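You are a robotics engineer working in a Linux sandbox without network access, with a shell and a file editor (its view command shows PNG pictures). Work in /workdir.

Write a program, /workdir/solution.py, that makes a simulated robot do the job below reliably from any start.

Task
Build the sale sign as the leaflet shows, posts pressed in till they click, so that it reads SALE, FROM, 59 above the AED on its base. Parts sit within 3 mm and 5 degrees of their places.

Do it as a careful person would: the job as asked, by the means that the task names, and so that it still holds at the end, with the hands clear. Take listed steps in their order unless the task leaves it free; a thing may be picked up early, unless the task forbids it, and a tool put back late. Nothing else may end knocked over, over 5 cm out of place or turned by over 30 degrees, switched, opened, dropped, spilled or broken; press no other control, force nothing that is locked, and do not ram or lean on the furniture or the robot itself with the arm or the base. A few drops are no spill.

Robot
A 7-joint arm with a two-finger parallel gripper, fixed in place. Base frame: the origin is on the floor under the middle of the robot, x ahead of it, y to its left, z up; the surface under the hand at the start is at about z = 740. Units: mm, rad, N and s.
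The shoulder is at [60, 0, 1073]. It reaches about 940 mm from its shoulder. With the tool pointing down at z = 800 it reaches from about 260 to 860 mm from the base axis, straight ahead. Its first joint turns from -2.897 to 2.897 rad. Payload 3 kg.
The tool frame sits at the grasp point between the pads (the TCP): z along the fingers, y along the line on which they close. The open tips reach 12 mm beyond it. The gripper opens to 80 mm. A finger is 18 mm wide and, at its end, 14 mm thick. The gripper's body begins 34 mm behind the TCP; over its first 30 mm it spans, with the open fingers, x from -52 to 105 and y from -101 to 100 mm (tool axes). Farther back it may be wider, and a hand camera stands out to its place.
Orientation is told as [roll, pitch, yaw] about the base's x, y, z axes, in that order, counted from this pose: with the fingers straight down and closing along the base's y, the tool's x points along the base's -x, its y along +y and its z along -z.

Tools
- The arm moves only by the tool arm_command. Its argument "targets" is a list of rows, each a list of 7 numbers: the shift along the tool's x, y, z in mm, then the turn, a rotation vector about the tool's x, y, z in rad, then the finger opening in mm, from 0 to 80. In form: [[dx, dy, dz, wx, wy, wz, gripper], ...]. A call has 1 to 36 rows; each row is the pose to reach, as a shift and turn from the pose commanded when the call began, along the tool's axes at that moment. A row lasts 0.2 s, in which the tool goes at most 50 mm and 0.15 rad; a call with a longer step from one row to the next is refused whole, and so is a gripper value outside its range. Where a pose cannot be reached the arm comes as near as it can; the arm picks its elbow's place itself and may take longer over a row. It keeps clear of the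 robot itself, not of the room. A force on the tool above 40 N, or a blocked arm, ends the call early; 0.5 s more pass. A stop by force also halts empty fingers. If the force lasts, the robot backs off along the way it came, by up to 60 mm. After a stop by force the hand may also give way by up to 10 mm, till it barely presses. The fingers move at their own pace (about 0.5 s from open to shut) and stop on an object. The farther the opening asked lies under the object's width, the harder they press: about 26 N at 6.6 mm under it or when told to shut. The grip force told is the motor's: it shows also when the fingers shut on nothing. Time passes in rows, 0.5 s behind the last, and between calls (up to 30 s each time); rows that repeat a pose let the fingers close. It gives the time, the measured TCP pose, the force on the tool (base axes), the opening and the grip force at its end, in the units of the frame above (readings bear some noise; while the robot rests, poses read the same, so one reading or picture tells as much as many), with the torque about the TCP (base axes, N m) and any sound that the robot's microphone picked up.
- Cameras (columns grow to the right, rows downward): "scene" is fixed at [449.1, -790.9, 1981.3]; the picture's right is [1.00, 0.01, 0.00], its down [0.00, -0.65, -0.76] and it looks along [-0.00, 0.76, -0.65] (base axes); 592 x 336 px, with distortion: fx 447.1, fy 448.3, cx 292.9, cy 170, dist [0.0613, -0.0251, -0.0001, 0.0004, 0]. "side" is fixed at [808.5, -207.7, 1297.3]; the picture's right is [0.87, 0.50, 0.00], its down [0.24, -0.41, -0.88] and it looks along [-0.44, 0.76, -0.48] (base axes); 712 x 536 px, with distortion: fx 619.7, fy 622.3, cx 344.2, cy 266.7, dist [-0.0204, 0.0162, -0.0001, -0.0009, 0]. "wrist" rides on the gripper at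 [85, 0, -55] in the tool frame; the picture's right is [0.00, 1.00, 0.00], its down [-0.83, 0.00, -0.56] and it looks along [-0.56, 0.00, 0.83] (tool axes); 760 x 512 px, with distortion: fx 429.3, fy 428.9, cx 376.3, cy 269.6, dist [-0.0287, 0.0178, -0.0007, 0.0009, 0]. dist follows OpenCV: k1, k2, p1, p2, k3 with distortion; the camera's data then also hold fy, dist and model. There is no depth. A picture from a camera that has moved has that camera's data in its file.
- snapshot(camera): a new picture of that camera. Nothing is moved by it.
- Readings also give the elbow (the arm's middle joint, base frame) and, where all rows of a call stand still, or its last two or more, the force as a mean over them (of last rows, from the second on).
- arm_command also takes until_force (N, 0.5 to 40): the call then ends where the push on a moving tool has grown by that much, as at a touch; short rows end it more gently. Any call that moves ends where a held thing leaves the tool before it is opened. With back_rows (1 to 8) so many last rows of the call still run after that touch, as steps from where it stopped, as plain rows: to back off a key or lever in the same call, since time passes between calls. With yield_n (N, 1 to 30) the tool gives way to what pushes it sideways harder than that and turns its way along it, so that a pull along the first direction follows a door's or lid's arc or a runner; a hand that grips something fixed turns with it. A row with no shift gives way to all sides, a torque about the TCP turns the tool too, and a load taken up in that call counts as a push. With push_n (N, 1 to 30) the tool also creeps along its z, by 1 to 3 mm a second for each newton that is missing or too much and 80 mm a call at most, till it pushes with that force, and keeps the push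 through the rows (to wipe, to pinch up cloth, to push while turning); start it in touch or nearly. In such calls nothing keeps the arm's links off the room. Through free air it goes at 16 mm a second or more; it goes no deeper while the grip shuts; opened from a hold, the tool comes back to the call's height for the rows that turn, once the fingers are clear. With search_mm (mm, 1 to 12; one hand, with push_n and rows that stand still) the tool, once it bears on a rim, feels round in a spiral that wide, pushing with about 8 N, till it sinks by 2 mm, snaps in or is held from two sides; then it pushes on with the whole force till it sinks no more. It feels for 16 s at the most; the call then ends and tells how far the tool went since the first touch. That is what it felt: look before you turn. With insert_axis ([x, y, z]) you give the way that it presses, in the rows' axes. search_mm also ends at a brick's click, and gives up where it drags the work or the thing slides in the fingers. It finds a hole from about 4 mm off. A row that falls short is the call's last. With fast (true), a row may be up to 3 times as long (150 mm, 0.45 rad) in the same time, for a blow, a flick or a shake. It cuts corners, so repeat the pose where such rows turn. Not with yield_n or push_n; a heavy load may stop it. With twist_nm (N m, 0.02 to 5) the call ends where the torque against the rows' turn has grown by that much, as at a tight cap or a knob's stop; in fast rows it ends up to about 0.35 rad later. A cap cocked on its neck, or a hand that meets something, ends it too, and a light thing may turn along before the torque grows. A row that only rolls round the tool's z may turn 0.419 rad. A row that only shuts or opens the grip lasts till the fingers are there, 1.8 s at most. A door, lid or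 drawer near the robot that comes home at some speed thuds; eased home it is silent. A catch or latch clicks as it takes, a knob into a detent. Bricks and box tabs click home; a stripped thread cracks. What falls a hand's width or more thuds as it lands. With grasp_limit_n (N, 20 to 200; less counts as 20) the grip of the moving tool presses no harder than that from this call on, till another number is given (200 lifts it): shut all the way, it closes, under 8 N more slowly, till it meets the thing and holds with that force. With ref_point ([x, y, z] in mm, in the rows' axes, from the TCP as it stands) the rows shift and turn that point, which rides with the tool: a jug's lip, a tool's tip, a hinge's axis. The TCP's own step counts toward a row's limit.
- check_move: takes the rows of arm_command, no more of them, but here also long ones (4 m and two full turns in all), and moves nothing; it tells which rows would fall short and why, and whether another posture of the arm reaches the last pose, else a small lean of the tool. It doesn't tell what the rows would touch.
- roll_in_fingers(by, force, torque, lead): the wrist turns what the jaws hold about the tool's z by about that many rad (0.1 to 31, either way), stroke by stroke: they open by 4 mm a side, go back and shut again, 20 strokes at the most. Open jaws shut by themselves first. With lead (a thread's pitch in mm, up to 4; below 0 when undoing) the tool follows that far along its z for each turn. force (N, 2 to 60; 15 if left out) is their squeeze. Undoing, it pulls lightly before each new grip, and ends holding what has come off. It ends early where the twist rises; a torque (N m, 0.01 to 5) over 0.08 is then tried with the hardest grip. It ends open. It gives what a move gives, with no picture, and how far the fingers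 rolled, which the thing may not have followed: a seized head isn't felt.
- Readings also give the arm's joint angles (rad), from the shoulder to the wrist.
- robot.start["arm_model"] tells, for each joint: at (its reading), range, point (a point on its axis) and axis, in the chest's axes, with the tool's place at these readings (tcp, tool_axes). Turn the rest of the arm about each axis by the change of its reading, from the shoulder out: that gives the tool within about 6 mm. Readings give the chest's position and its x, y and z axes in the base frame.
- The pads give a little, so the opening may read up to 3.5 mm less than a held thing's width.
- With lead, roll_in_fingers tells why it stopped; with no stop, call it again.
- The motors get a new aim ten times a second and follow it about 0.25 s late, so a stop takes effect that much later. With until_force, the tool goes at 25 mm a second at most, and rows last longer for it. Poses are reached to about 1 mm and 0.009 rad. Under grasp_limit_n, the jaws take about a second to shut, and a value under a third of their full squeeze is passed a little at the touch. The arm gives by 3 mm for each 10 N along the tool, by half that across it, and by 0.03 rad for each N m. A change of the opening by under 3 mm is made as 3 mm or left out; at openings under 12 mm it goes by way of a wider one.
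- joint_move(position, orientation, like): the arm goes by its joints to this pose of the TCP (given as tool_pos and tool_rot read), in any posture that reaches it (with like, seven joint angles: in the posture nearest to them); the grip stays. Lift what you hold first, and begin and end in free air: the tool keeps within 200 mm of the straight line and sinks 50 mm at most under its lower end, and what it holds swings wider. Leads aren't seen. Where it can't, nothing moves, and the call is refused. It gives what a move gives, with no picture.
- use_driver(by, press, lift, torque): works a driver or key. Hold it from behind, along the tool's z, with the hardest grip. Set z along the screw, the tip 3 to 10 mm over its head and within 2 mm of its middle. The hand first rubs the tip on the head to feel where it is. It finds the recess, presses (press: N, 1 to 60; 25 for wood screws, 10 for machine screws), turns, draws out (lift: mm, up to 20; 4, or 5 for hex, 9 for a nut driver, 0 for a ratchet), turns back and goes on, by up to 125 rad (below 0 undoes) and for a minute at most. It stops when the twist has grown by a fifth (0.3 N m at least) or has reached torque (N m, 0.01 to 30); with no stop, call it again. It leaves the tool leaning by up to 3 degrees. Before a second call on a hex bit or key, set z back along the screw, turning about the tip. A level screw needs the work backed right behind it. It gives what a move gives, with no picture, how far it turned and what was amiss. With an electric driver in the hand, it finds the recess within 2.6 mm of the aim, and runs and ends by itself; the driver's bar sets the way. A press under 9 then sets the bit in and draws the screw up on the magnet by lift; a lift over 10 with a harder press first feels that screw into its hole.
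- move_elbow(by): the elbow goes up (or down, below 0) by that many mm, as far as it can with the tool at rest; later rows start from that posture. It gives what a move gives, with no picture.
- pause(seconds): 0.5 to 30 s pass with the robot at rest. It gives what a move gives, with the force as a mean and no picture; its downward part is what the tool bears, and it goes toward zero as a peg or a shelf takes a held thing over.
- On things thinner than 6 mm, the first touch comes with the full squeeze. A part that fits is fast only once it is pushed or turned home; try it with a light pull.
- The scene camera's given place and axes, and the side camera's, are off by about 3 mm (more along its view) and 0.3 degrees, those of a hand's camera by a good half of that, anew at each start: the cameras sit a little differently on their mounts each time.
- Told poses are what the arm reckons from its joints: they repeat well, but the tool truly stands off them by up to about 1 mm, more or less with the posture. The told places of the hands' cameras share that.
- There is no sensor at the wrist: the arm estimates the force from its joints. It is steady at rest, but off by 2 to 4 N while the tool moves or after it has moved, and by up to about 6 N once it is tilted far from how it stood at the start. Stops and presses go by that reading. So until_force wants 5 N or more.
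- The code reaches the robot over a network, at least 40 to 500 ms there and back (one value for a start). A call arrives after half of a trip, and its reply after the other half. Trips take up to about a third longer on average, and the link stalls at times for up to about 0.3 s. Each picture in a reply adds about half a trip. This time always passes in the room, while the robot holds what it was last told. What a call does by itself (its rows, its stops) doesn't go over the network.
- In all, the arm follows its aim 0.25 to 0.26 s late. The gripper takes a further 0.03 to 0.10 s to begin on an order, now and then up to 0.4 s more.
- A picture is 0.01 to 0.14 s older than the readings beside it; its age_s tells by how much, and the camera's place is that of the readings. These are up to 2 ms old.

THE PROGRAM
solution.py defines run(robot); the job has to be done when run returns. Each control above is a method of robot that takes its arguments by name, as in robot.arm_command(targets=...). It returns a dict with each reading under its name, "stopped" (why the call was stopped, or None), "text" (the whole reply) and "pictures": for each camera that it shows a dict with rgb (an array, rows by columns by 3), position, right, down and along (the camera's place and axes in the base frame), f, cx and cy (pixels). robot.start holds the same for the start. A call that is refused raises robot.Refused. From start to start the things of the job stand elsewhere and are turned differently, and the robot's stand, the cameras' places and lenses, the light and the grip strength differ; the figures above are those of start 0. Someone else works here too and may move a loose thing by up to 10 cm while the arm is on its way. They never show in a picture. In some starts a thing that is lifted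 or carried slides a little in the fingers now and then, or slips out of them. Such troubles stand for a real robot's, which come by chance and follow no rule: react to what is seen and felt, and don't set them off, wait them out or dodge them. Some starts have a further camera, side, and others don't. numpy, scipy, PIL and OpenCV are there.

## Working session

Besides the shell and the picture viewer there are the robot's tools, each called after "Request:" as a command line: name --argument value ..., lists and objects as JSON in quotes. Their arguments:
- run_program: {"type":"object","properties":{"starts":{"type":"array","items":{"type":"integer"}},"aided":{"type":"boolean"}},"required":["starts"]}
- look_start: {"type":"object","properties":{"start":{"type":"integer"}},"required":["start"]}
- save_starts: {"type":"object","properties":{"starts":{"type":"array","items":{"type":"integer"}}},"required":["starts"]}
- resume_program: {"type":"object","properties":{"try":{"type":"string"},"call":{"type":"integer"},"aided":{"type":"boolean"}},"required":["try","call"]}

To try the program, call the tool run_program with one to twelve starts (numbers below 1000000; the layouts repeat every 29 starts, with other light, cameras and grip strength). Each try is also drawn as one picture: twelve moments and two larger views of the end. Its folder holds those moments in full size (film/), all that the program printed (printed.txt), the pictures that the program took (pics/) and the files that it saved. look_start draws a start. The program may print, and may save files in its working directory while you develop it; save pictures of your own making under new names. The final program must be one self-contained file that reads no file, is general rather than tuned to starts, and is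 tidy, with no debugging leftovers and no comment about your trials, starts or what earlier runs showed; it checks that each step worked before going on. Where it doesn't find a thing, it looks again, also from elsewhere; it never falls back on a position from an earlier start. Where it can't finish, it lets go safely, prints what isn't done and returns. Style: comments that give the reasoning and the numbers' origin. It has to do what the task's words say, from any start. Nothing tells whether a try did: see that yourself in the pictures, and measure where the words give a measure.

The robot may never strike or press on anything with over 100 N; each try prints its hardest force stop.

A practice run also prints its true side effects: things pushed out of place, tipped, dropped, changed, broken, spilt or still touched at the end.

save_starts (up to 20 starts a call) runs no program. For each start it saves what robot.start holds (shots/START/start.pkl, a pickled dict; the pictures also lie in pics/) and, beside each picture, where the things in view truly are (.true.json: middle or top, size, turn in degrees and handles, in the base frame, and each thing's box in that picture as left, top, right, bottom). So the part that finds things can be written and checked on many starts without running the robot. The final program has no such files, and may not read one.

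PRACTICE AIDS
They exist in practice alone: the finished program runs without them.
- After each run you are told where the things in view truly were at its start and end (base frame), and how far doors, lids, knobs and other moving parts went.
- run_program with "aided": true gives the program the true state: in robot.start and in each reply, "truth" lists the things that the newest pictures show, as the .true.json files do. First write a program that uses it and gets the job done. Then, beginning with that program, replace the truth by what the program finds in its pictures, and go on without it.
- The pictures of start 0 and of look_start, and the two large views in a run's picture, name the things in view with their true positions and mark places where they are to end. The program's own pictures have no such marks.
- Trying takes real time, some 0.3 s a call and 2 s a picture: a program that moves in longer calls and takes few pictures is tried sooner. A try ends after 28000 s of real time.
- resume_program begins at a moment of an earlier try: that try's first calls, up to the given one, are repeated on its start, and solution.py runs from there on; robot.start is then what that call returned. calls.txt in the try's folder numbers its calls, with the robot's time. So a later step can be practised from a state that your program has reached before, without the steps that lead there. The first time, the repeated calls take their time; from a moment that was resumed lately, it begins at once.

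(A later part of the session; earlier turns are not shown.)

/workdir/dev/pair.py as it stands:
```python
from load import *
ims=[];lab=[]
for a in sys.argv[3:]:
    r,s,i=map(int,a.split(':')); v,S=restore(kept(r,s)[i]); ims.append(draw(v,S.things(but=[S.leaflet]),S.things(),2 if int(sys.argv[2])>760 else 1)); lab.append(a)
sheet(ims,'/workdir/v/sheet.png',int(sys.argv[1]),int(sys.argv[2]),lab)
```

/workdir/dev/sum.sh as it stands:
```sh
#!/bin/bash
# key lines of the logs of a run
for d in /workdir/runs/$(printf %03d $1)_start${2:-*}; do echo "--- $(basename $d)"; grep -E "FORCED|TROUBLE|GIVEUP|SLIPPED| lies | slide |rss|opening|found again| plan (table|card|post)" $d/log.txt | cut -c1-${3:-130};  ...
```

Request:
run_program --starts '[18,19,20,21,22,23,24,25,26,27,28,13]' --aided true

```text
start 18: the program ran to its end; ended at 194 s after 125 calls; force stops 0; side effects: none; picture: runs/022_start18/film.png
truly, at the start (base frame, mm): sign base middle [714.0, -7.0, 757.0], turned -55.0 degrees; number nine card middle [711.0, 403.0, 798.0], turned -87.0 degrees; number five card middle [719.0, 233.0, 798.0], turned -87.0 degrees; red word strip middle [590.0, 302.0, 768.0], turned -87.0 degrees; white word strip middle [650.0, 305.0, 773.0], turned -87.0 degrees; black top bar middle [520.0, -224.0, 748.0], turned -134.0 degrees; long post middle [804.0, -268.0, 862.0], turned -86.0 degrees; short post middle [799.0, -208.0, 809.0], turned -86.0 degrees; long post middle [808.0, -328.0, 862.0], turned -86.0 degrees; card rack middle [652.0, 315.0, 751.0], turned -87.0 degrees; number three card middle [715.0, 318.0, 798.0], turned -87.0 degrees
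truly, at the end (base frame, mm): sign base middle [714.0, -7.0, 757.0], turned -55.0 degrees; number nine card middle [711.0, 403.0, 798.0], turned -87.0 degrees; number five card middle [719.0, 233.0, 798.0], turned -87.0 degrees; red word strip middle [590.0, 302.0, 768.0], turned -87.0 degrees; white word strip middle [650.0, 305.0, 773.0], turned -87.0 degrees; black top bar middle [520.0, -224.0, 748.0], turned -134.0 degrees; long post middle [802.0, -15.0, 748.0], turned 35.0 degrees; short post middle [799.0, -208.0, 809.0], turned -86.0 degrees; long post middle [808.0, -328.0, 862.0], turned -86.0 degrees; sale sign leaflet middle [1018.0, -211.0, 873.0], turned -102.0 degrees; post holder middle [804.0, -268.0, 754.0], turned -86.0 degrees; number three card middle [715.0, 318.0, 798.0], turned -87.0 degrees
).
Trying again: a move was refused (it found no way there; nothing moved).
Trying again: a move was refused (it found no way there; nothing moved).
Trying again: a move was refused (it found no way there; nothing moved).
Trying again: a move was refused (it found no way there; nothing moved).
Trying again: a move was refused (it found no way there; nothing moved).
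Trying again: a move was refused (it found no way there; nothing moved).
Trying again: a move was refused (it found no way there; nothing moved).
Trying again: a move was refused (it found no way there; nothing moved).
Trying again: a move was refused (it found no way there; nothing moved).
Trying again: a move was refused (it found no way there; nothing moved).
Trying again: a move was refused (it found no way there; nothing moved).
Trying again: a move was refused (it found no way there; nothing moved).
Trying again: a move was refused (it found no way there; nothing moved).
Trying again: a move was refused (it found no way there; nothing moved).
Trying again: a move was refused (it found no way there; nothing moved).
Trying again: a move was refused (it found no way there; nothing moved).
Trying again: a move was refused (it found no way there; nothing moved).
Trying again: a move was refused (it found no way there; nothing moved).
Trying again: a move was refused (it found no way there; nothing moved).
Trying again: a move was refused (it found no way there; nothing moved).
Trying again: a move was refused (it found no way there; nothing moved).
Trying again: a move was refused (it found no way there; nothing moved).
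Trying again: a move was refused (it found no way there; nothing moved).
Trying again: a move was refused (it found no way there; nothing moved).
Trying again: a move was refused (it found no way there; nothing moved).
Trying again: a move was refused (it found no way there; nothing moved).
Trying again: a move was refused (it found no way there; nothing moved).
Trying again: a move was refused (it found no way there; nothing moved).
Trying again: a move was refused (it found no way there; nothing moved).
Trying again: a move was refused (it found no way there; nothing moved).
Trying again: a move was refused (it found no way there; nothing moved).
Trying again: a move was refused (it found no way there; nothing moved).
Cannot go on: a move was refused (it found no way there; nothing moved).
Not in place: first long post, short post, second long post, 5, 9, FROM, SALE, top bar.

start 19: the program did not end by itself; ended at 101 s after 59 calls; force stops 0; side effects: sign post l is still touched; picture: runs/022_start19/film.png
truly, at the start (base frame, mm): sign base middle [517.0, 633.0, 757.0], turned -45.0 degrees; number nine card middle [180.0, 838.0, 798.0], turned -43.0 degrees; number five card middle [306.0, 723.0, 798.0], turned -43.0 degrees; red word strip middle [166.0, 681.0, 768.0], turned -43.0 degrees; white word strip middle [207.0, 725.0, 773.0], turned -43.0 degrees; black top bar middle [380.0, 482.0, 748.0], turned 157.0 degrees; long post middle [689.0, 392.0, 862.0], turned -73.0 degrees; short post middle [672.0, 449.0, 809.0], turned -73.0 degrees; long post middle [707.0, 334.0, 862.0], turned -73.0 degrees
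truly, at the end (base frame, mm): sign base middle [513.0, 609.0, 757.0], turned -44.0 degrees; number nine card middle [180.0, 838.0, 798.0], turned -43.0 degrees; number five card middle [306.0, 723.0, 798.0], turned -43.0 degrees; red word strip middle [166.0, 681.0, 768.0], turned -43.0 degrees; white word strip middle [207.0, 725.0, 773.0], turned -43.0 degrees; black top bar middle [380.0, 482.0, 748.0], turned 157.0 degrees; long post middle [452.0, 668.0, 900.0], turned 136.0 degrees; short post middle [672.0, 449.0, 809.0], turned -73.0 degrees; long post middle [707.0, 334.0, 862.0], turned -73.0 degrees; number three card middle [243.0, 780.0, 798.0], turned -43.0 degrees; card rack middle [201.0, 734.0, 751.0], turned -43.0 degrees; sale sign leaflet middle [792.0, 732.0, 873.0], turned -40.0 degrees; post holder middle [689.0, 392.0, 754.0], turned -73.0 degrees

start 20: the program ran to its end; ended at 624 s after 302 calls; force stops 0; side effects: none; picture: runs/022_start20/film.png
truly, at the start (base frame, mm): sign base middle [359.0, 343.0, 757.0], turned 22.0 degrees; number nine card middle [301.0, 756.0, 798.0], turned -49.0 degrees; number five card middle [413.0, 628.0, 798.0], turned -49.0 degrees; red word strip middle [269.0, 602.0, 768.0], turned -49.0 degrees; white word strip middle [314.0, 642.0, 773.0], turned -49.0 degrees; black top bar middle [542.0, 527.0, 748.0], turned -28.0 degrees; long post middle [598.0, 207.0, 862.0], turned -76.0 degrees; short post middle [583.0, 266.0, 809.0], turned -76.0 degrees; long post middle [612.0, 149.0, 862.0], turned -76.0 degrees; post holder middle [598.0, 207.0, 754.0], turned -76.0 degrees
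truly, at the end (base frame, mm): sign base middle [359.0, 343.0, 757.0], turned 23.0 degrees; number nine card middle [396.0, 358.0, 824.0], turned 23.0 degrees; number five card middle [322.0, 327.0, 824.0], turned 22.0 degrees; red word strip middle [360.0, 344.0, 894.0], turned 22.0 degrees; white word strip middle [360.0, 344.0, 939.0], turned 23.0 degrees; black top bar middle [360.0, 343.0, 974.0], turned 23.0 degrees; long post middle [435.0, 375.0, 868.0], turned -158.0 degrees; short post middle [359.0, 343.0, 814.0], turned 23.0 degrees; long post middle [284.0, 312.0, 868.0], turned 22.0 degrees; post holder middle [598.0, 207.0, 754.0], turned -76.0 degrees
Trying again: the FROM slipped out of the fingers.
Trying again: the FROM is not where it was.
Trying again: the top bar slipped out of the fingers.
The sign is built.

start 21: the program ran to its end; ended at 548 s after 279 calls; force stops 0; side effects: none; picture: runs/022_start21/film.png
truly, at the start (base frame, mm): sign base middle [523.0, 538.0, 757.0], turned -117.0 degrees; number nine card middle [356.0, 841.0, 798.0], turned -60.0 degrees; number five card middle [442.0, 695.0, 798.0], turned -60.0 degrees; red word strip middle [297.0, 696.0, 768.0], turned -60.0 degrees; white word strip middle [348.0, 727.0, 773.0], turned -60.0 degrees; black top bar middle [517.0, 233.0, 748.0], turned 176.0 degrees; long post middle [683.0, 333.0, 862.0], turned -54.0 degrees; short post middle [648.0, 382.0, 809.0], turned -54.0 degrees; long post middle [719.0, 285.0, 862.0], turned -54.0 degrees
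truly, at the end (base frame, mm): sign base middle [523.0, 538.0, 757.0], turned -117.0 degrees; number nine card middle [504.0, 502.0, 824.0], turned -118.0 degrees; number five card middle [541.0, 573.0, 824.0], turned -118.0 degrees; red word strip middle [484.0, 581.0, 754.0], turned -111.0 degrees; white word strip middle [333.0, 628.0, 773.0], turned -59.0 degrees; black top bar middle [517.0, 233.0, 748.0], turned 176.0 degrees; long post middle [485.0, 465.0, 868.0], turned 63.0 degrees; short post middle [523.0, 538.0, 814.0], turned -117.0 degrees; long post middle [560.0, 610.0, 868.0], turned 62.0 degrees; number three card middle [384.0, 669.0, 798.0], turned -59.0 degrees; card rack middle [330.0, 637.0, 751.0], turned -59.0 degrees; sale sign leaflet middle [804.0, 606.0, 873.0], turned -48.0 degrees
Trying again: the first long post slipped out of the fingers.
Trying again: the second long post slipped out of the fingers.
Trying again: the second long post is not where it was.
Trying again: the FROM slipped out of the fingers.
Cannot go on: the FROM cannot be brought within reach.
Not in place: FROM, SALE, top bar.

start 22: the program ran to its end; ended at 798 s after 407 calls; force stops 0; side effects: none; picture: runs/022_start22/film.png
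truly, at the start (base frame, mm): sign base middle [482.0, 580.0, 757.0], turned -164.0 degrees; number nine card middle [59.0, 791.0, 798.0], turned -17.0 degrees; number five card middle [221.0, 740.0, 798.0], turned -17.0 degrees; red word strip middle [112.0, 643.0, 768.0], turned -17.0 degrees; white word strip middle [130.0, 701.0, 773.0], turned -17.0 degrees; black top bar middle [463.0, 212.0, 748.0], turned -87.0 degrees; long post middle [648.0, 420.0, 862.0], turned -58.0 degrees; short post middle [616.0, 471.0, 809.0], turned -58.0 degrees; long post middle [680.0, 369.0, 862.0], turned -58.0 degrees; card rack middle [121.0, 706.0, 751.0], turned -17.0 degrees; number three card middle [140.0, 766.0, 798.0], turned -17.0 degrees
truly, at the end (base frame, mm): sign base middle [483.0, 580.0, 757.0], turned -164.0 degrees; number nine card middle [443.0, 569.0, 824.0], turned -165.0 degrees; number five card middle [522.0, 591.0, 824.0], turned -164.0 degrees; red word strip middle [483.0, 580.0, 894.0], turned -165.0 degrees; white word strip middle [483.0, 580.0, 939.0], turned -164.0 degrees; black top bar middle [483.0, 580.0, 974.0], turned 15.0 degrees; long post middle [404.0, 558.0, 868.0], turned -165.0 degrees; short post middle [483.0, 580.0, 814.0], turned -164.0 degrees; long post middle [561.0, 602.0, 868.0], turned -164.0 degrees; number three card middle [139.0, 767.0, 798.0], turned -17.0 degrees; card rack middle [122.0, 712.0, 751.0], turned -17.0 degrees; sale sign leaflet middle [652.0, 762.0, 873.0], turned -42.0 degrees
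Trying again: the SALE slipped out of the fingers.
The sign is built.

start 23: the program ran to its end; ended at 811 s after 446 calls; force stops 1, the hardest at 40 N; side effects: none; picture: runs/022_start23/film.png
truly, at the start (base frame, mm): sign base middle [362.0, 433.0, 757.0], turned -34.0 degrees; number nine card middle [226.0, 759.0, 798.0], turned -79.0 degrees; number five card middle [259.0, 592.0, 798.0], turned -79.0 degrees; red word strip middle [122.0, 641.0, 768.0], turned -79.0 degrees; white word strip middle [181.0, 653.0, 773.0], turned -79.0 degrees; black top bar middle [477.0, 65.0, 748.0], turned 100.0 degrees; long post middle [658.0, 316.0, 862.0], turned -49.0 degrees; short post middle [618.0, 361.0, 809.0], turned -49.0 degrees; long post middle [698.0, 271.0, 862.0], turned -49.0 degrees; number three card middle [243.0, 675.0, 798.0], turned -79.0 degrees; card rack middle [181.0, 663.0, 751.0], turned -79.0 degrees
truly, at the end (base frame, mm): sign base middle [363.0, 433.0, 757.0], turned -34.0 degrees; number nine card middle [396.0, 410.0, 824.0], turned -35.0 degrees; number five card middle [328.0, 456.0, 824.0], turned -35.0 degrees; red word strip middle [362.0, 433.0, 894.0], turned -35.0 degrees; white word strip middle [358.0, 454.0, 799.0], turned -41.0 degrees; black top bar middle [477.0, 65.0, 748.0], turned 100.0 degrees; long post middle [430.0, 386.0, 868.0], turned 145.0 degrees; short post middle [363.0, 433.0, 814.0], turned 145.0 degrees; long post middle [295.0, 479.0, 868.0], turned -35.0 degrees; number three card middle [243.0, 675.0, 798.0], turned -79.0 degrees; sale sign leaflet middle [707.0, 648.0, 873.0], turned -45.0 degrees
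Trying again: the short post slipped out of the fingers.
Trying again: the 9 slipped out of the fingers.
Trying again: the SALE slipped out of the fingers.
Cannot go on: the SALE cannot be brought within reach.
Not in place: SALE, top bar.

start 24: the program ran to its end; ended at 534 s after 283 calls; force stops 0; side effects: none; picture: runs/022_start24/film.png
truly, at the start (base frame, mm): sign base middle [477.0, 515.0, 757.0], turned 121.0 degrees; number nine card middle [289.0, 817.0, 798.0], turned -63.0 degrees; number five card middle [367.0, 666.0, 798.0], turned -63.0 degrees; red word strip middle [222.0, 675.0, 768.0], turned -63.0 degrees; white word strip middle [275.0, 703.0, 773.0], turned -63.0 degrees; black top bar middle [612.0, 568.0, 748.0], turned 136.0 degrees; long post middle [635.0, 327.0, 862.0], turned -9.0 degrees; short post middle [575.0, 336.0, 809.0], turned -9.0 degrees; long post middle [694.0, 318.0, 862.0], turned -9.0 degrees; post holder middle [635.0, 327.0, 754.0], turned -9.0 degrees; number three card middle [328.0, 742.0, 798.0], turned -63.0 degrees
truly, at the end (base frame, mm): sign base middle [476.0, 515.0, 757.0], turned 121.0 degrees; number nine card middle [456.0, 550.0, 824.0], turned 121.0 degrees; number five card middle [497.0, 480.0, 824.0], turned 120.0 degrees; red word strip middle [476.0, 515.0, 894.0], turned 121.0 degrees; white word strip middle [172.0, 651.0, 824.0], turned 27.0 degrees; black top bar middle [631.0, 463.0, 748.0], turned 136.0 degrees; long post middle [518.0, 444.0, 868.0], turned 121.0 degrees; short post middle [476.0, 515.0, 814.0], turned -60.0 degrees; long post middle [435.0, 585.0, 868.0], turned 121.0 degrees; number three card middle [285.0, 685.0,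 798.0], turned -63.0 degrees; card rack middle [231.0, 658.0, 751.0], turned -63.0 degrees
Trying again: the SALE slipped out of the fingers.
Trying again: there is no free way.
Trying again: there is no free way.
Trying again: there is no free way.
Trying again: there is no free way.
Trying again: there is no free way.
Trying again: there is no free way.
Trying again: there is no free way.
Trying again: there is no free way.
Trying again: there is no free way.
Trying again: there is no free way.
Trying again: there is no free way.
Trying again: there is no free way.
Trying again: there is no free way.
Trying again: there is no free way.
Trying again: there is no free way.
Trying again: there is no free way.
Trying again: there is no free way.
Trying again: there is no free way.
Trying again: there is no free way.
Trying again: there is no free way.
Trying again: there is no free way.
Trying again: there is no free way.
Trying again: there is no free way.
Trying again: there is no free way.
Trying again: there is no free way.
Trying again: there is no free way.
Trying again: there is no free way.
Trying again: there is no free way.
Trying again: there is no free way.
Trying again: there is no free way.
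Trying again: there is no free way.
Trying again: there is no free way.
Trying again: there is no free way.
Cannot go on: there is no free way.
Not in place: SALE, top bar.

start 25: the program ran to its end; ended at 914 s after 479 calls; force stops 0; side effects: none; picture: runs/022_start25/film.png
truly, at the start (base frame, mm): sign base middle [466.0, 259.0, 757.0], turned -11.0 degrees; number nine card middle [541.0, 594.0, 798.0], turned -74.0 degrees; number five card middle [588.0, 431.0, 798.0], turned -74.0 degrees; red word strip middle [447.0, 468.0, 768.0], turned -74.0 degrees; white word strip middle [505.0, 485.0, 773.0], turned -74.0 degrees; black top bar middle [507.0, 62.0, 748.0], turned -83.0 degrees; long post middle [697.0, 87.0, 862.0], turned -93.0 degrees; short post middle [701.0, 147.0, 809.0], turned -93.0 degrees; long post middle [694.0, 27.0, 862.0], turned -93.0 degrees; post holder middle [697.0, 87.0, 754.0], turned -93.0 degrees
truly, at the end (base frame, mm): sign base middle [466.0, 259.0, 757.0], turned -11.0 degrees; number nine card middle [506.0, 251.0, 824.0], turned -11.0 degrees; number five card middle [426.0, 268.0, 824.0], turned -11.0 degrees; red word strip middle [467.0, 259.0, 894.0], turned -11.0 degrees; white word strip middle [467.0, 259.0, 939.0], turned -11.0 degrees; black top bar middle [467.0, 260.0, 974.0], turned 169.0 degrees; long post middle [547.0, 244.0, 868.0], turned 169.0 degrees; short post middle [466.0, 259.0, 814.0], turned -11.0 degrees; long post middle [386.0, 275.0, 868.0], turned 168.0 degrees; post holder middle [697.0, 87.0, 754.0], turned -93.0 degrees
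Trying again: the second long post slipped out of the fingers.
Trying again: the 5 slipped out of the fingers.
The sign is built.

start 26: the program ran to its end; ended at 1059 s after 435 calls; force stops 0; side effects: none; picture: runs/022_start26/film.png
truly, at the start (base frame, mm): sign base middle [404.0, 596.0, 757.0], turned -135.0 degrees; number nine card middle [165.0, 764.0, 798.0], turned -72.0 degrees; number five card middle [218.0, 602.0, 798.0], turned -72.0 degrees; red word strip middle [76.0, 634.0, 768.0], turned -72.0 degrees; white word strip middle [133.0, 653.0, 773.0], turned -72.0 degrees; black top bar middle [397.0, 247.0, 748.0], turned -73.0 degrees; long post middle [636.0, 348.0, 862.0], turned -59.0 degrees; short post middle [605.0, 399.0, 809.0], turned -59.0 degrees; long post middle [667.0, 297.0, 862.0], turned -59.0 degrees; post holder middle [636.0, 348.0, 754.0], turned -59.0 degrees; number three card middle [192.0, 683.0, 798.0], turned -72.0 degrees
truly, at the end (base frame, mm): sign base middle [404.0, 596.0, 757.0], turned -135.0 degrees; number nine card middle [376.0, 567.0, 824.0], turned -135.0 degrees; number five card middle [433.0, 624.0, 824.0], turned -135.0 degrees; red word strip middle [405.0, 596.0, 894.0], turned -135.0 degrees; white word strip middle [404.0, 596.0, 939.0], turned -135.0 degrees; black top bar middle [405.0, 596.0, 974.0], turned -135.0 degrees; long post middle [346.0, 538.0, 868.0], turned 45.0 degrees; short post middle [404.0, 596.0, 814.0], turned -135.0 degrees; long post middle [462.0, 653.0, 868.0], turned 45.0 degrees; number three card middle [190.0, 683.0, 798.0], turned -72.0 degrees; card rack middle [131.0, 663.0, 751.0], turned -72.0 degrees; sale sign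 leaflet middle [650.0, 721.0, 873.0], turned -49.0 degrees
Trying again: the first long post slipped out of the fingers.
Trying again: the short post slipped out of the fingers.
Trying again: the short post is not where it was.
Trying again: the second long post slipped out of the fingers.
Trying again: the second long post slipped out of the fingers.
The sign is built.

start 27: the program ran to its end; ended at 545 s after 239 calls; force stops 0; side effects: none; picture: runs/022_start27/film.png
truly, at the start (base frame, mm): sign base middle [360.0, 483.0, 757.0], turned -153.0 degrees; number nine card middle [223.0, 852.0, 798.0], turned -65.0 degrees; number five card middle [295.0, 699.0, 798.0], turned -65.0 degrees; red word strip middle [150.0, 713.0, 768.0], turned -65.0 degrees; white word strip middle [204.0, 739.0, 773.0], turned -65.0 degrees; black top bar middle [472.0, 340.0, 748.0], turned -146.0 degrees; long post middle [670.0, 416.0, 862.0], turned -55.0 degrees; short post middle [636.0, 466.0, 809.0], turned -55.0 degrees; long post middle [704.0, 367.0, 862.0], turned -55.0 degrees
truly, at the end (base frame, mm): sign base middle [360.0, 483.0, 757.0], turned -153.0 degrees; number nine card middle [348.0, 588.0, 742.0], turned 119.0 degrees; number five card middle [396.0, 502.0, 824.0], turned -152.0 degrees; red word strip middle [109.0, 643.0, 768.0], turned -65.0 degrees; white word strip middle [163.0, 669.0, 773.0], turned -65.0 degrees; black top bar middle [472.0, 340.0, 748.0], turned -146.0 degrees; long post middle [287.0, 446.0, 868.0], turned -152.0 degrees; short post middle [360.0, 483.0, 814.0], turned -153.0 degrees; long post middle [432.0, 521.0, 868.0], turned 28.0 degrees; number three card middle [217.0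, 706.0, 798.0], turned -65.0 degrees; card rack middle [161.0, 679.0, 751.0], turned -65.0 degrees; sale sign leaflet middle [671.0, 666.0, 873.0], turned -43.0 degrees
Trying again: the first long post slipped out of the fingers.
Trying again: the 9 slipped out of the fingers.
Cannot go on: the 9 cannot be brought within reach.
Not in place: 9, FROM, SALE, top bar.

start 28: the program ran to its end; ended at 563 s after 297 calls; force stops 0; side effects: none; picture: runs/022_start28/film.png
truly, at the start (base frame, mm): sign base middle [450.0, 408.0, 757.0], turned 36.0 degrees; number nine card middle [318.0, 711.0, 798.0], turned -41.0 degrees; number five card middle [448.0, 601.0, 798.0], turned -41.0 degrees; red word strip middle [309.0, 554.0, 768.0], turned -41.0 degrees; white word strip middle [348.0, 600.0, 773.0], turned -41.0 degrees; black top bar middle [548.0, 157.0, 748.0], turned -180.0 degrees; long post middle [628.0, 307.0, 862.0], turned -42.0 degrees; short post middle [583.0, 346.0, 809.0], turned -42.0 degrees; long post middle [673.0, 267.0, 862.0], turned -42.0 degrees; number three card middle [383.0, 656.0, 798.0], turned -41.0 degrees; card rack middle [342.0, 608.0, 751.0], turned -41.0 degrees
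truly, at the end (base frame, mm): sign base middle [450.0, 408.0, 757.0], turned 36.0 degrees; number nine card middle [483.0, 432.0, 824.0], turned 36.0 degrees; number five card middle [417.0, 384.0, 824.0], turned 36.0 degrees; red word strip middle [450.0, 408.0, 894.0], turned 36.0 degrees; white word strip middle [450.0, 408.0, 939.0], turned 36.0 degrees; black top bar middle [450.0, 409.0, 974.0], turned -144.0 degrees; long post middle [384.0, 360.0, 868.0], turned 36.0 degrees; short post middle [450.0, 408.0, 814.0], turned -144.0 degrees; long post middle [516.0, 455.0, 868.0], turned 36.0 degrees; post holder middle [628.0, 307.0, 754.0], turned -42.0 degrees
The sign is built.

start 13: the program ran to its end; ended at 447 s after 217 calls; force stops 0; side effects: none; picture: runs/022_start13/film.png
truly, at the start (base frame, mm): sign base middle [449.0, 393.0, 757.0], turned -55.0 degrees; number nine card middle [386.0, 804.0, 798.0], turned -68.0 degrees; number five card middle [449.0, 646.0, 798.0], turned -68.0 degrees; red word strip middle [305.0, 670.0, 768.0], turned -68.0 degrees; white word strip middle [361.0, 692.0, 773.0], turned -68.0 degrees; black top bar middle [732.0, 519.0, 748.0], turned 119.0 degrees; long post middle [646.0, 428.0, 862.0], turned -63.0 degrees; short post middle [619.0, 481.0, 809.0], turned -63.0 degrees; long post middle [673.0, 374.0, 862.0], turned -63.0 degrees; number three card middle [417.0, 725.0, 798.0], turned -68.0 degrees; card rack middle [359.0, 702.0, 751.0], turned -68.0 degrees; post holder middle [646.0, 428.0, 754.0], turned -63.0 degrees
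truly, at the end (base frame, mm): sign base middle [449.0, 393.0, 757.0], turned -55.0 degrees; number nine card middle [498.0, 405.0, 759.0], turned 35.0 degrees; number five card middle [425.0, 426.0, 824.0], turned -55.0 degrees; red word strip middle [286.0, 590.0, 768.0], turned -57.0 degrees; white word strip middle [337.0, 623.0, 773.0], turned -57.0 degrees; black top bar middle [732.0, 519.0, 748.0], turned 119.0 degrees; long post middle [496.0, 326.0, 868.0], turned -55.0 degrees; short post middle [449.0, 393.0, 814.0], turned -55.0 degrees; long post middle [402.0, 459.0, 868.0], turned -55.0 degrees; post holder middle [646.0, 428.0, 754.0], turned -63.0 degrees; number three card middle [383.0, 665.0, 798.0], turned -57.0 degrees; card rack middle [333.0, 632.0, 751.0], turned -57.0 degrees
Trying again: the second long post slipped out of the fingers.
The 9 has shifted in the fingers, so it is set down and taken anew.
Trying again: the 9 slipped out of the fingers.
Cannot go on: the 9 cannot be brought within reach.
Not in place: 9, FROM, SALE, top bar.
```

```bash
cd /workdir; dev/sum.sh 22 2>&1 | uniq -f3 -c | sed 's/^ *//' | cut -c1-140; tail -3 runs/022_start19/calls.txt; cat runs/022_start19/printed.txt
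```

```text
1 --- 022_start13
1   147 #24 FORCED DROP 0.72 [451.4 459.6 989.0]
1   147 #24 TROUBLE the second long post slipped out of the fingers
1   188 #30 lies None True [0.00 -1.00 0.00] [388.5 526.5 748.0]
1   285 #42 slide card rack [54.7 -51.9 0.00 0.00 0.00 0.20] False
1   321 #44 found again card rack [2.08 0.42 0.00]
1   336 #47 SLIPPED
1   371 #50 FORCED DROP 0.56 [463.9 515.0 1065.5]
1   371 #50 TROUBLE the 9 slipped out of the fingers
1   411 #56 lies None False [0.54 0.84 0.00] [500.0 405.9 759.2]
1   411 #56 GIVEUP the 9 cannot be brought within reach
1   447 #57 rss 377
1 --- 022_start18
1    79 #13 FORCED DROP 0.63 [718.8 -7.60 1011.4]
1    79 #13 TROUBLE the first long post slipped out of the fingers
1   124 #19 lies None True [0.00 1.00 0.00] [802.2 -17.5 748.0]
1   124 #19 plan table 1.19 [0.00 9.56 181.0] [-0.00 -0.92 0.39] [398.0 -30.0 8.00] [0.39 -0.00 -0.92]
37   157 #21 TROUBLE a move was refused (it found no way there; nothing moved)
1   194 #24 rss 355
1 --- 022_start19
1 grep: /workdir/runs/022_start19/log.txt: No such file or directory
1 --- 022_start20
1   312 #43 FORCED DROP 0.27 [338.7 518.5 915.9]
1   312 #43 TROUBLE the FROM slipped out of the fingers
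1   368 #50 lies None False [-0.01 0.14 0.99] [317.2 540.0 762.7]
1   368 #50 plan card rack 1.04 [65.0 0.00 25.0] [0.00 0.00 -1.00] [-108.0 -62.5 8.00] [0.00 0.00 -1.00]
1   383 #52 TROUBLE the FROM is not where it was
1   422 #58 lies None True [-0.10 0.00 0.99] [349.8 509.6 767.4]
1   534 #74 FORCED DROP 0.36 [501.5 466.1 949.7]
1   534 #74 TROUBLE the top bar slipped out of the fingers
1   577 #80 lies None True [0.00 0.00 1.00] [487.1 481.3 748.0]
1   623 #87 rss 375
1 --- 022_start21
1    96 #13 FORCED DROP 0.68 [527.4 451.6 1010.8]
1    96 #13 TROUBLE the first long post slipped out of the fingers
1   133 #19 lies None True [-0.00 -0.00 1.00] [546.5 442.0 854.5]
1   230 #33 FORCED DROP 0.58 [642.5 502.8 986.7]
1   230 #33 TROUBLE the second long post slipped out of the fingers
1   267 #39 lies None True [0.00 -0.00 1.00] [648.2 491.8 853.5]
1   284 #41 TROUBLE the second long post is not where it was
1   319 #47 lies None True [0.00 0.00 1.00] [647.7 491.7 853.9]
1   396 #61 slide card rack [77.3 -61.8 0.00 0.00 0.00 -0.00] False
1   421 #63 found again card rack [-1.27 -1.32 0.00]
1   478 #72 FORCED DROP 0.60 [445.2 571.0 986.9]
1   478 #72 TROUBLE the FROM slipped out of the fingers
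1   510 #78 lies None True [0.03 -0.97 0.23] [483.1 579.2 753.9]
1   510 #78 GIVEUP the FROM cannot be brought within reach
1   548 #79 rss 357
1 --- 022_start22
1   349 #49 FORCED DROP 0.40 [324.8 638.1 978.9]
1   349 #49 TROUBLE the SALE slipped out of the fingers
1   383 #55 lies None True [0.00 -1.00 0.00] [309.2 704.1 741.5]
1   383 #55 plan card rack 2.68 [0.00 -11.7 25.0] [0.00 1.00 0.00] [-133.0 -62.5 84.0] [0.29 0.96 0.00]
1   476 #67 lies None False [-0.22 0.97 0.01] [-16.6 650.6 758.3]
1   476 #67 plan card rack 0.88 [0.00 1.50 25.0] [0.00 -1.00 0.00] [-83.0 -62.5 84.0] [0.29 0.96 0.00]
1   577 #80 lies None True [0.99 0.10 0.00] [1.51 685.8 823.6]
1   577 #80 plan card rack 1.40 [63.6 0.00 39.0] [-0.92 -0.00 -0.39] [-21.6 -62.5 8.00] [0.88 -0.27 -0.39]
1   664 #93 lies None True [0.00 -0.11 0.99] [82.3 656.3 773.6]
1   798 #108 rss 387
1 --- 022_start23
1   127 #18 FORCED DROP 0.43 [476.7 424.5 988.3]
1   127 #18 TROUBLE the short post slipped out of the fingers
1   161 #24 lies None True [0.00 0.00 1.00] [503.8 417.1 806.5]
1   318 #46 FORCED DROP 0.58 [389.8 530.6 1085.1]
1   318 #46 TROUBLE the 9 slipped out of the fingers
1   352 #52 lies None False [0.02 0.99 0.15] [344.3 545.7 750.2]
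1   352 #52 plan table 1.52 [0.00 10.1 50.0] [-0.00 -0.92 0.39] [276.0 210.0 1.50] [0.39 -0.00 -0.92]
1   427 #62 lies None False [0.00 1.00 0.00] [327.1 210.1 741.5]
1   427 #62 plan card rack 2.69 [0.00 11.7 69.5] [0.00 -1.00 0.00] [-108.0 -62.5 8.00] [0.98 0.19 0.00]
1   554 #76 lies None False [0.00 1.00 0.00] [327.0 209.7 741.5]
1   554 #76 plan card rack 2.69 [0.00 11.7 69.5] [0.00 -1.00 0.00] [-108.0 -62.5 8.00] [0.98 0.19 0.00]
1   644 #88 lies card rack True [-0.00 0.00 1.00] [100.6 755.7 797.4]
1   749 #107 FORCED DROP 0.86 [417.1 395.2 1051.2]
1   749 #107 TROUBLE the SALE slipped out of the fingers
1   796 #115 lies None False [0.00 0.03 1.00] [388.8 429.2 797.0]
1   796 #115 GIVEUP the SALE cannot be brought within reach
1   811 #116 rss 395
1 --- 022_start24
1    55 #10 slide top bar [-87.5 65.8 0.00 0.00 0.00 -0.00] True
1    78 #12 found again top bar [0.73 2.63 0.00]
1   245 #39 slide card rack [30.5 -63.0 0.00 0.00 0.00 0.00] False
1   274 #41 found again card rack [1.34 -0.13 0.00]
1   382 #57 FORCED DROP 0.22 [355.1 597.3 987.7]
1   382 #57 TROUBLE the SALE slipped out of the fingers
1   413 #63 lies None True [0.00 -1.00 -0.00] [388.5 698.4 741.5]
1   413 #63 slide SALE [7.39 0.00 1.12 0.00 -0.30 -0.00] True
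1   474 #70 lies None True [0.00 -1.00 0.00] [388.2 699.3 741.5]
1   474 #70 plan card rack 5.15 [43.3 -11.7 25.0] [0.00 1.00 0.00] [3.40 -62.5 84.0] [0.89 0.46 0.00]
34   528 #76 TROUBLE there is no free way
1   534 #77 rss 363
1 --- 022_start25
1   178 #23 FORCED DROP 0.30 [607.8 149.6 1134.4]
1   178 #23 TROUBLE the second long post slipped out of the fingers
1   245 #34 lies None True [-0.00 -0.00 1.00] [615.4 141.9 853.8]
1   322 #46 FORCED DROP 0.61 [496.6 329.8 1050.3]
1   322 #46 TROUBLE the 5 slipped out of the fingers
1   357 #52 lies None False [0.21 0.98 0.00] [624.8 278.0 749.0]
1   357 #52 plan table 4.07 [1.50 6.93 30.5] [-0.15 -0.68 0.72] [721.4 270.6 1.50] [-0.40 0.61 -0.68]
1   425 #62 lies None False [0.00 1.00 0.00] [685.7 307.7 741.5]
1   425 #62 plan card rack 3.60 [0.00 11.7 89.0] [0.00 -1.00 0.00] [-108.0 -62.5 8.00] [0.96 0.28 0.00]
1   536 #75 lies None True [-0.00 0.04 -1.00] [417.3 581.2 798.0]
1   536 #75 plan table 1.81 [0.00 0.00 15.0] [0.00 0.00 1.00] [686.0 306.0 100.0] [0.00 0.00 -1.00]
1   620 #85 lies None False [0.00 1.00 0.00] [687.0 360.2 741.5]
1   620 #85 plan card rack 3.33 [0.00 11.7 69.5] [0.00 -1.00 0.00] [-108.0 -62.5 8.00] [0.96 0.28 0.00]
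1   718 #98 lies card rack True [0.00 -0.03 1.00] [413.4 579.8 797.6]
1   914 #130 rss 394
1 --- 022_start26
1    96 #13 FORCED DROP 0.40 [531.5 459.0 1071.0]
1    96 #13 TROUBLE the first long post slipped out of the fingers
1   141 #19 lies None True [0.00 1.00 0.00] [557.6 355.2 748.0]
1   141 #19 plan table 0.94 [0.00 7.00 11.0] [0.00 -1.00 0.00] [110.0 402.0 8.00] [0.00 0.00 -1.00]
1   231 #29 lies None True [0.00 1.00 0.00] [206.7 402.4 748.0]
1   319 #38 FORCED DROP 0.46 [508.4 513.7 890.2]
1   319 #38 TROUBLE the short post slipped out of the fingers
1   365 #44 lies None True [-0.00 -0.01 1.00] [518.6 501.3 807.1]
1   387 #46 TROUBLE the short post is not where it was
1   432 #52 lies None True [-0.00 0.00 1.00] [517.9 503.2 807.0]
1   508 #61 TROUBLE the second long post slipped out of the fingers
1   554 #67 lies None True [0.00 -1.00 0.00] [587.2 572.3 748.0]
1   554 #67 slide second long post [-33.5 0.00 13.1 0.00 0.00 0.00] True
1   630 #74 lies None True [0.00 -1.00 0.00] [561.9 573.7 748.0]
1   630 #74 plan table 0.98 [0.00 -7.00 11.0] [0.00 1.00 0.00] [134.0 402.0 8.00] [0.00 0.00 -1.00]
1   687 #76 TROUBLE the second long post slipped out of the fingers
1   734 #82 lies None True [0.00 -1.00 0.00] [229.7 403.2 748.0]
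1  1058 #119 rss 375
1 --- 022_start27
1    93 #13 FORCED DROP 0.60 [422.4 482.5 1069.0]
1    93 #13 TROUBLE the first long post slipped out of the fingers
1   215 #27 lies None True [-0.00 -0.00 1.00] [434.2 481.1 868.4]
1   396 #51 slide card rack [45.3 -67.9 0.00 0.00 0.00 0.00] False
1   437 #53 found again card rack [0.65 -0.70 0.00]
1   464 #56 FORCED DROP 0.89 [321.3 466.1 1100.3]
1   464 #56 TROUBLE the 9 slipped out of the fingers
1   523 #63 lies None False [0.00 1.00 0.00] [348.7 588.3 741.5]
1   523 #63 GIVEUP the 9 cannot be brought within reach
1   544 #64 rss 377
1 --- 022_start28
1   337 #50 lies None True [-0.45 0.00 0.89] [449.8 408.7 925.7]
1   482 #70 lies None True [-0.44 -0.00 0.90] [448.2 406.8 969.4]
1   563 #84 rss 380
57 96.6 s joint_move
58 99.1 s pause
59 100.6 s snapshot
```

```bash
cd /workdir; grep -v " way \|cand" runs/022_start28/log.txt | sed -n '/== FROM/,/== top/p' | cut -c1-150; cd dev; python pair.py 3 560 22:13:54 22:21:76 22:23:113 22:27:61 22:28:44 22:28:64 22:24:76 22:18:21 22:26:46
```

```text
  240 #37 == FROM
  240 #37 plan base 0.86 [15.0 -0.00 33.0] [0.00 0.00 -1.00] [0.00 0.00 134.0] [0.00 0.00 -1.00]
  248 #38 check card rack 0.87 [-0.71 -0.50 0.00 0.00 0.00 -3.88]
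  248 #38 check FROM 0.98 [-0.05 -0.98 0.08 -18.7 0.01 1.63]
  255 #39 grasp off [1.15 0.49 0.26 2.83 -1.83 3.96] 2.90
  258 #40 held (1.00 1.00) [0.18 -0.87 -6.81]
  258 #40 load 1.00 [0.01 -0.77 -0.26 -0.70 -2.91 1.47] 1.05
  265 #41 held (0.72 0.76) [0.18 -1.22 0.32]
  265 #41 load 0.72 [0.00 -0.99 -0.14 11.5 -3.05 6.96] 2.05
  265 #41 check base 0.78 [-0.26 -0.10 0.00 0.00 0.00 1.59]
  265 #41 off [0.24 2.31 8.50 12.0 2.28 -11.3]
  268 #42 check base 0.81 [0.17 0.03 0.00 0.00 0.00 -0.06]
  268 #42 off [0.07 -0.50 3.06 2.59 4.05 7.33]
  270 #42 down [0.00 0.00] True 88.19 32.00
  275 #42 down [-0.75 -1.30] True 81.34 32.00
  282 #42 down [-1.50 0.00] True 48.04 32.00
  292 #42 down [-0.75 1.30] False 33.52 32.00
  299 #43 check base 0.74 [-0.20 -0.30 0.00 0.00 0.00 -3.86]
  299 #43 seated FROM (0.56 4)
  299 #43 search FROM [449.4 408.7 894.0]
  302 #44 check base 0.74 [-0.10 0.00 0.00 0.00 0.00 0.61]
  302 #44 seated FROM (0.56 6)
  318 #47 found 3 0.67 [450.0 408.8 925.3] (([450.0 408.0 926.0] 27))
  337 #50 found 3 0.66 [449.8 408.7 925.7] (([450.0 408.0 926.0] 27))
  337 #50 orient (-0.20 0.00 0.93 0.00)
  337 #50 lies None True [-0.45 0.00 0.89] [449.8 408.7 925.7]
  337 #50 plan base 1.32 [-15.0 0.00 33.0] [0.00 0.00 -1.00] [0.00 0.00 134.0] [0.00 0.00 -1.00]
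  344 #51 check base 0.74 [-0.15 -0.27 0.00 0.00 0.00 0.91]
  348 #52 check FROM 0.91 [0.42 -0.65 0.00 -0.00 -0.00 -1.19]
  353 #53 grasp off [0.03 -1.46 0.34 0.26 -0.43 5.64] 2.90
  356 #54 held (0.67 0.70) [-0.61 1.46 11.0]
  356 #54 load 0.67 [-0.01 -1.06 -0.28 14.1 2.86 8.79] 2.34
  364 #55 held (0.55 0.62) [0.31 -1.18 0.23]
  364 #55 load 0.55 [0.04 -0.99 -0.18 12.3 0.42 7.58] 2.10
  364 #55 check base 0.78 [0.32 0.05 0.00 0.00 0.00 2.09]
  364 #55 off [-0.41 -0.51 8.30 -11.1 2.35 -8.24]
  366 #56 check base 0.79 [0.03 -0.06 0.00 0.00 0.00 1.36]
  366 #56 off [-0.40 -0.07 3.45 -2.82 1.85 -0.91]
  372 #56 down [0.00 0.00] False 31.72 32.00
  380 #57 check base 0.73 [-0.50 0.43 0.00 0.00 0.00 -7.40]
  380 #57 seated FROM (0.95 0)
  380 #57 == SALE
  380 #57 plan base 0.67 [57.0 -0.00 43.0] [0.00 0.00 -1.00] [0.00 0.00 174.0] [0.00 0.00 -1.00]
  389 #58 check card rack 0.88 [0.20 0.67 0.00 0.00 0.00 0.07]
  389 #58 check SALE 0.96 [-1.03 -0.97 0.00 -14.9 -0.02 -3.00]
  397 #59 grasp off [1.00 0.38 0.01 -7.25 3.04 2.74] 2.90
  399 #60 held (0.97 0.99) [0.24 -0.32 -10.7]
  399 #60 load 0.97 [-0.13 -0.97 0.07 -0.05 -3.85 15.5] 3.06
  407 #61 held (0.96 0.97) [0.19 -0.66 -1.36]
  407 #61 load 0.96 [-0.13 -0.87 -0.35 1.59 1.32 15.7] 3.01
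  407 #61 check base 0.75 [0.23 -0.20 0.00 0.00 0.00 3.94]
  407 #61 off [0.20 2.91 8.85 4.05 2.40 -22.8]
  409 #62 check base 0.77 [-0.54 0.15 0.00 0.00 0.00 0.37]
  409 #62 off [-0.32 -0.38 2.78 -2.23 -2.29 6.75]
  412 #62 down [0.00 0.00] True 25.41 0.00
  420 #62 down [-0.75 -1.30] True 21.48 0.00
  428 #62 down [-1.50 0.00] True 4.14 0.00
  437 #62 down [-0.75 1.30] True 3.84 0.00
  444 #63 check base 0.78 [0.43 0.01 0.00 0.00 0.00 -1.41]
  444 #63 seated SALE (0.10 0)
  444 #63 search SALE [449.4 409.0 939.0]
  447 #64 check base 0.78 [0.02 0.00 0.00 0.00 0.00 0.26]
  447 #64 seated SALE (0.09 12)
  463 #67 found 3 0.59 [448.1 406.7 969.6] (([448.0 406.0 970.0] 26))
  482 #70 found 3 0.58 [448.2 406.8 969.4] (([448.0 406.0 970.0] 26))
  482 #70 orient (0.54 0.00 0.95 0.00)
  482 #70 lies None True [-0.44 -0.00 0.90] [448.2 406.8 969.4]
  482 #70 plan base 0.02 [-15.0 0.00 43.0] [0.00 0.00 -1.00] [0.00 0.00 174.0] [0.00 0.00 -1.00]
  491 #71 check base 0.73 [0.09 -0.03 0.00 0.00 0.00 2.27]
  494 #72 check SALE 0.92 [0.31 -0.51 0.00 0.00 -0.00 1.07]
  499 #73 grasp off [-0.14 -1.18 -0.11 1.73 1.68 2.36] 2.90
  501 #74 held (0.61 0.71) [0.27 -0.45 -7.15]
  501 #74 load 0.71 [0.27 -0.61 -0.45 2.84 -7.15 1.03] 1.38
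  508 #75 held (0.64 0.83) [0.54 -1.41 -9.16]
  508 #75 load 0.83 [0.54 -0.70 -1.41 1.13 -9.16 1.68] 2.48
  508 #75 check base 0.83 [-0.10 -0.35 0.00 0.00 0.00 -0.39]
  508 #75 off [0.30 0.58 9.14 -2.74 -3.50 -2.65]
  511 #76 check base 0.79 [0.17 0.17 0.00 0.00 0.00 0.16]
  511 #76 off [0.17 0.36 3.67 2.67 -3.78 5.12]
  517 #76 down [0.00 0.00] True 1.27 0.00
  525 #77 check base 0.75 [-0.61 0.69 0.00 0.00 0.00 -4.17]
  525 #77 seated SALE (0.96 0)
  525 #77 == top bar
```

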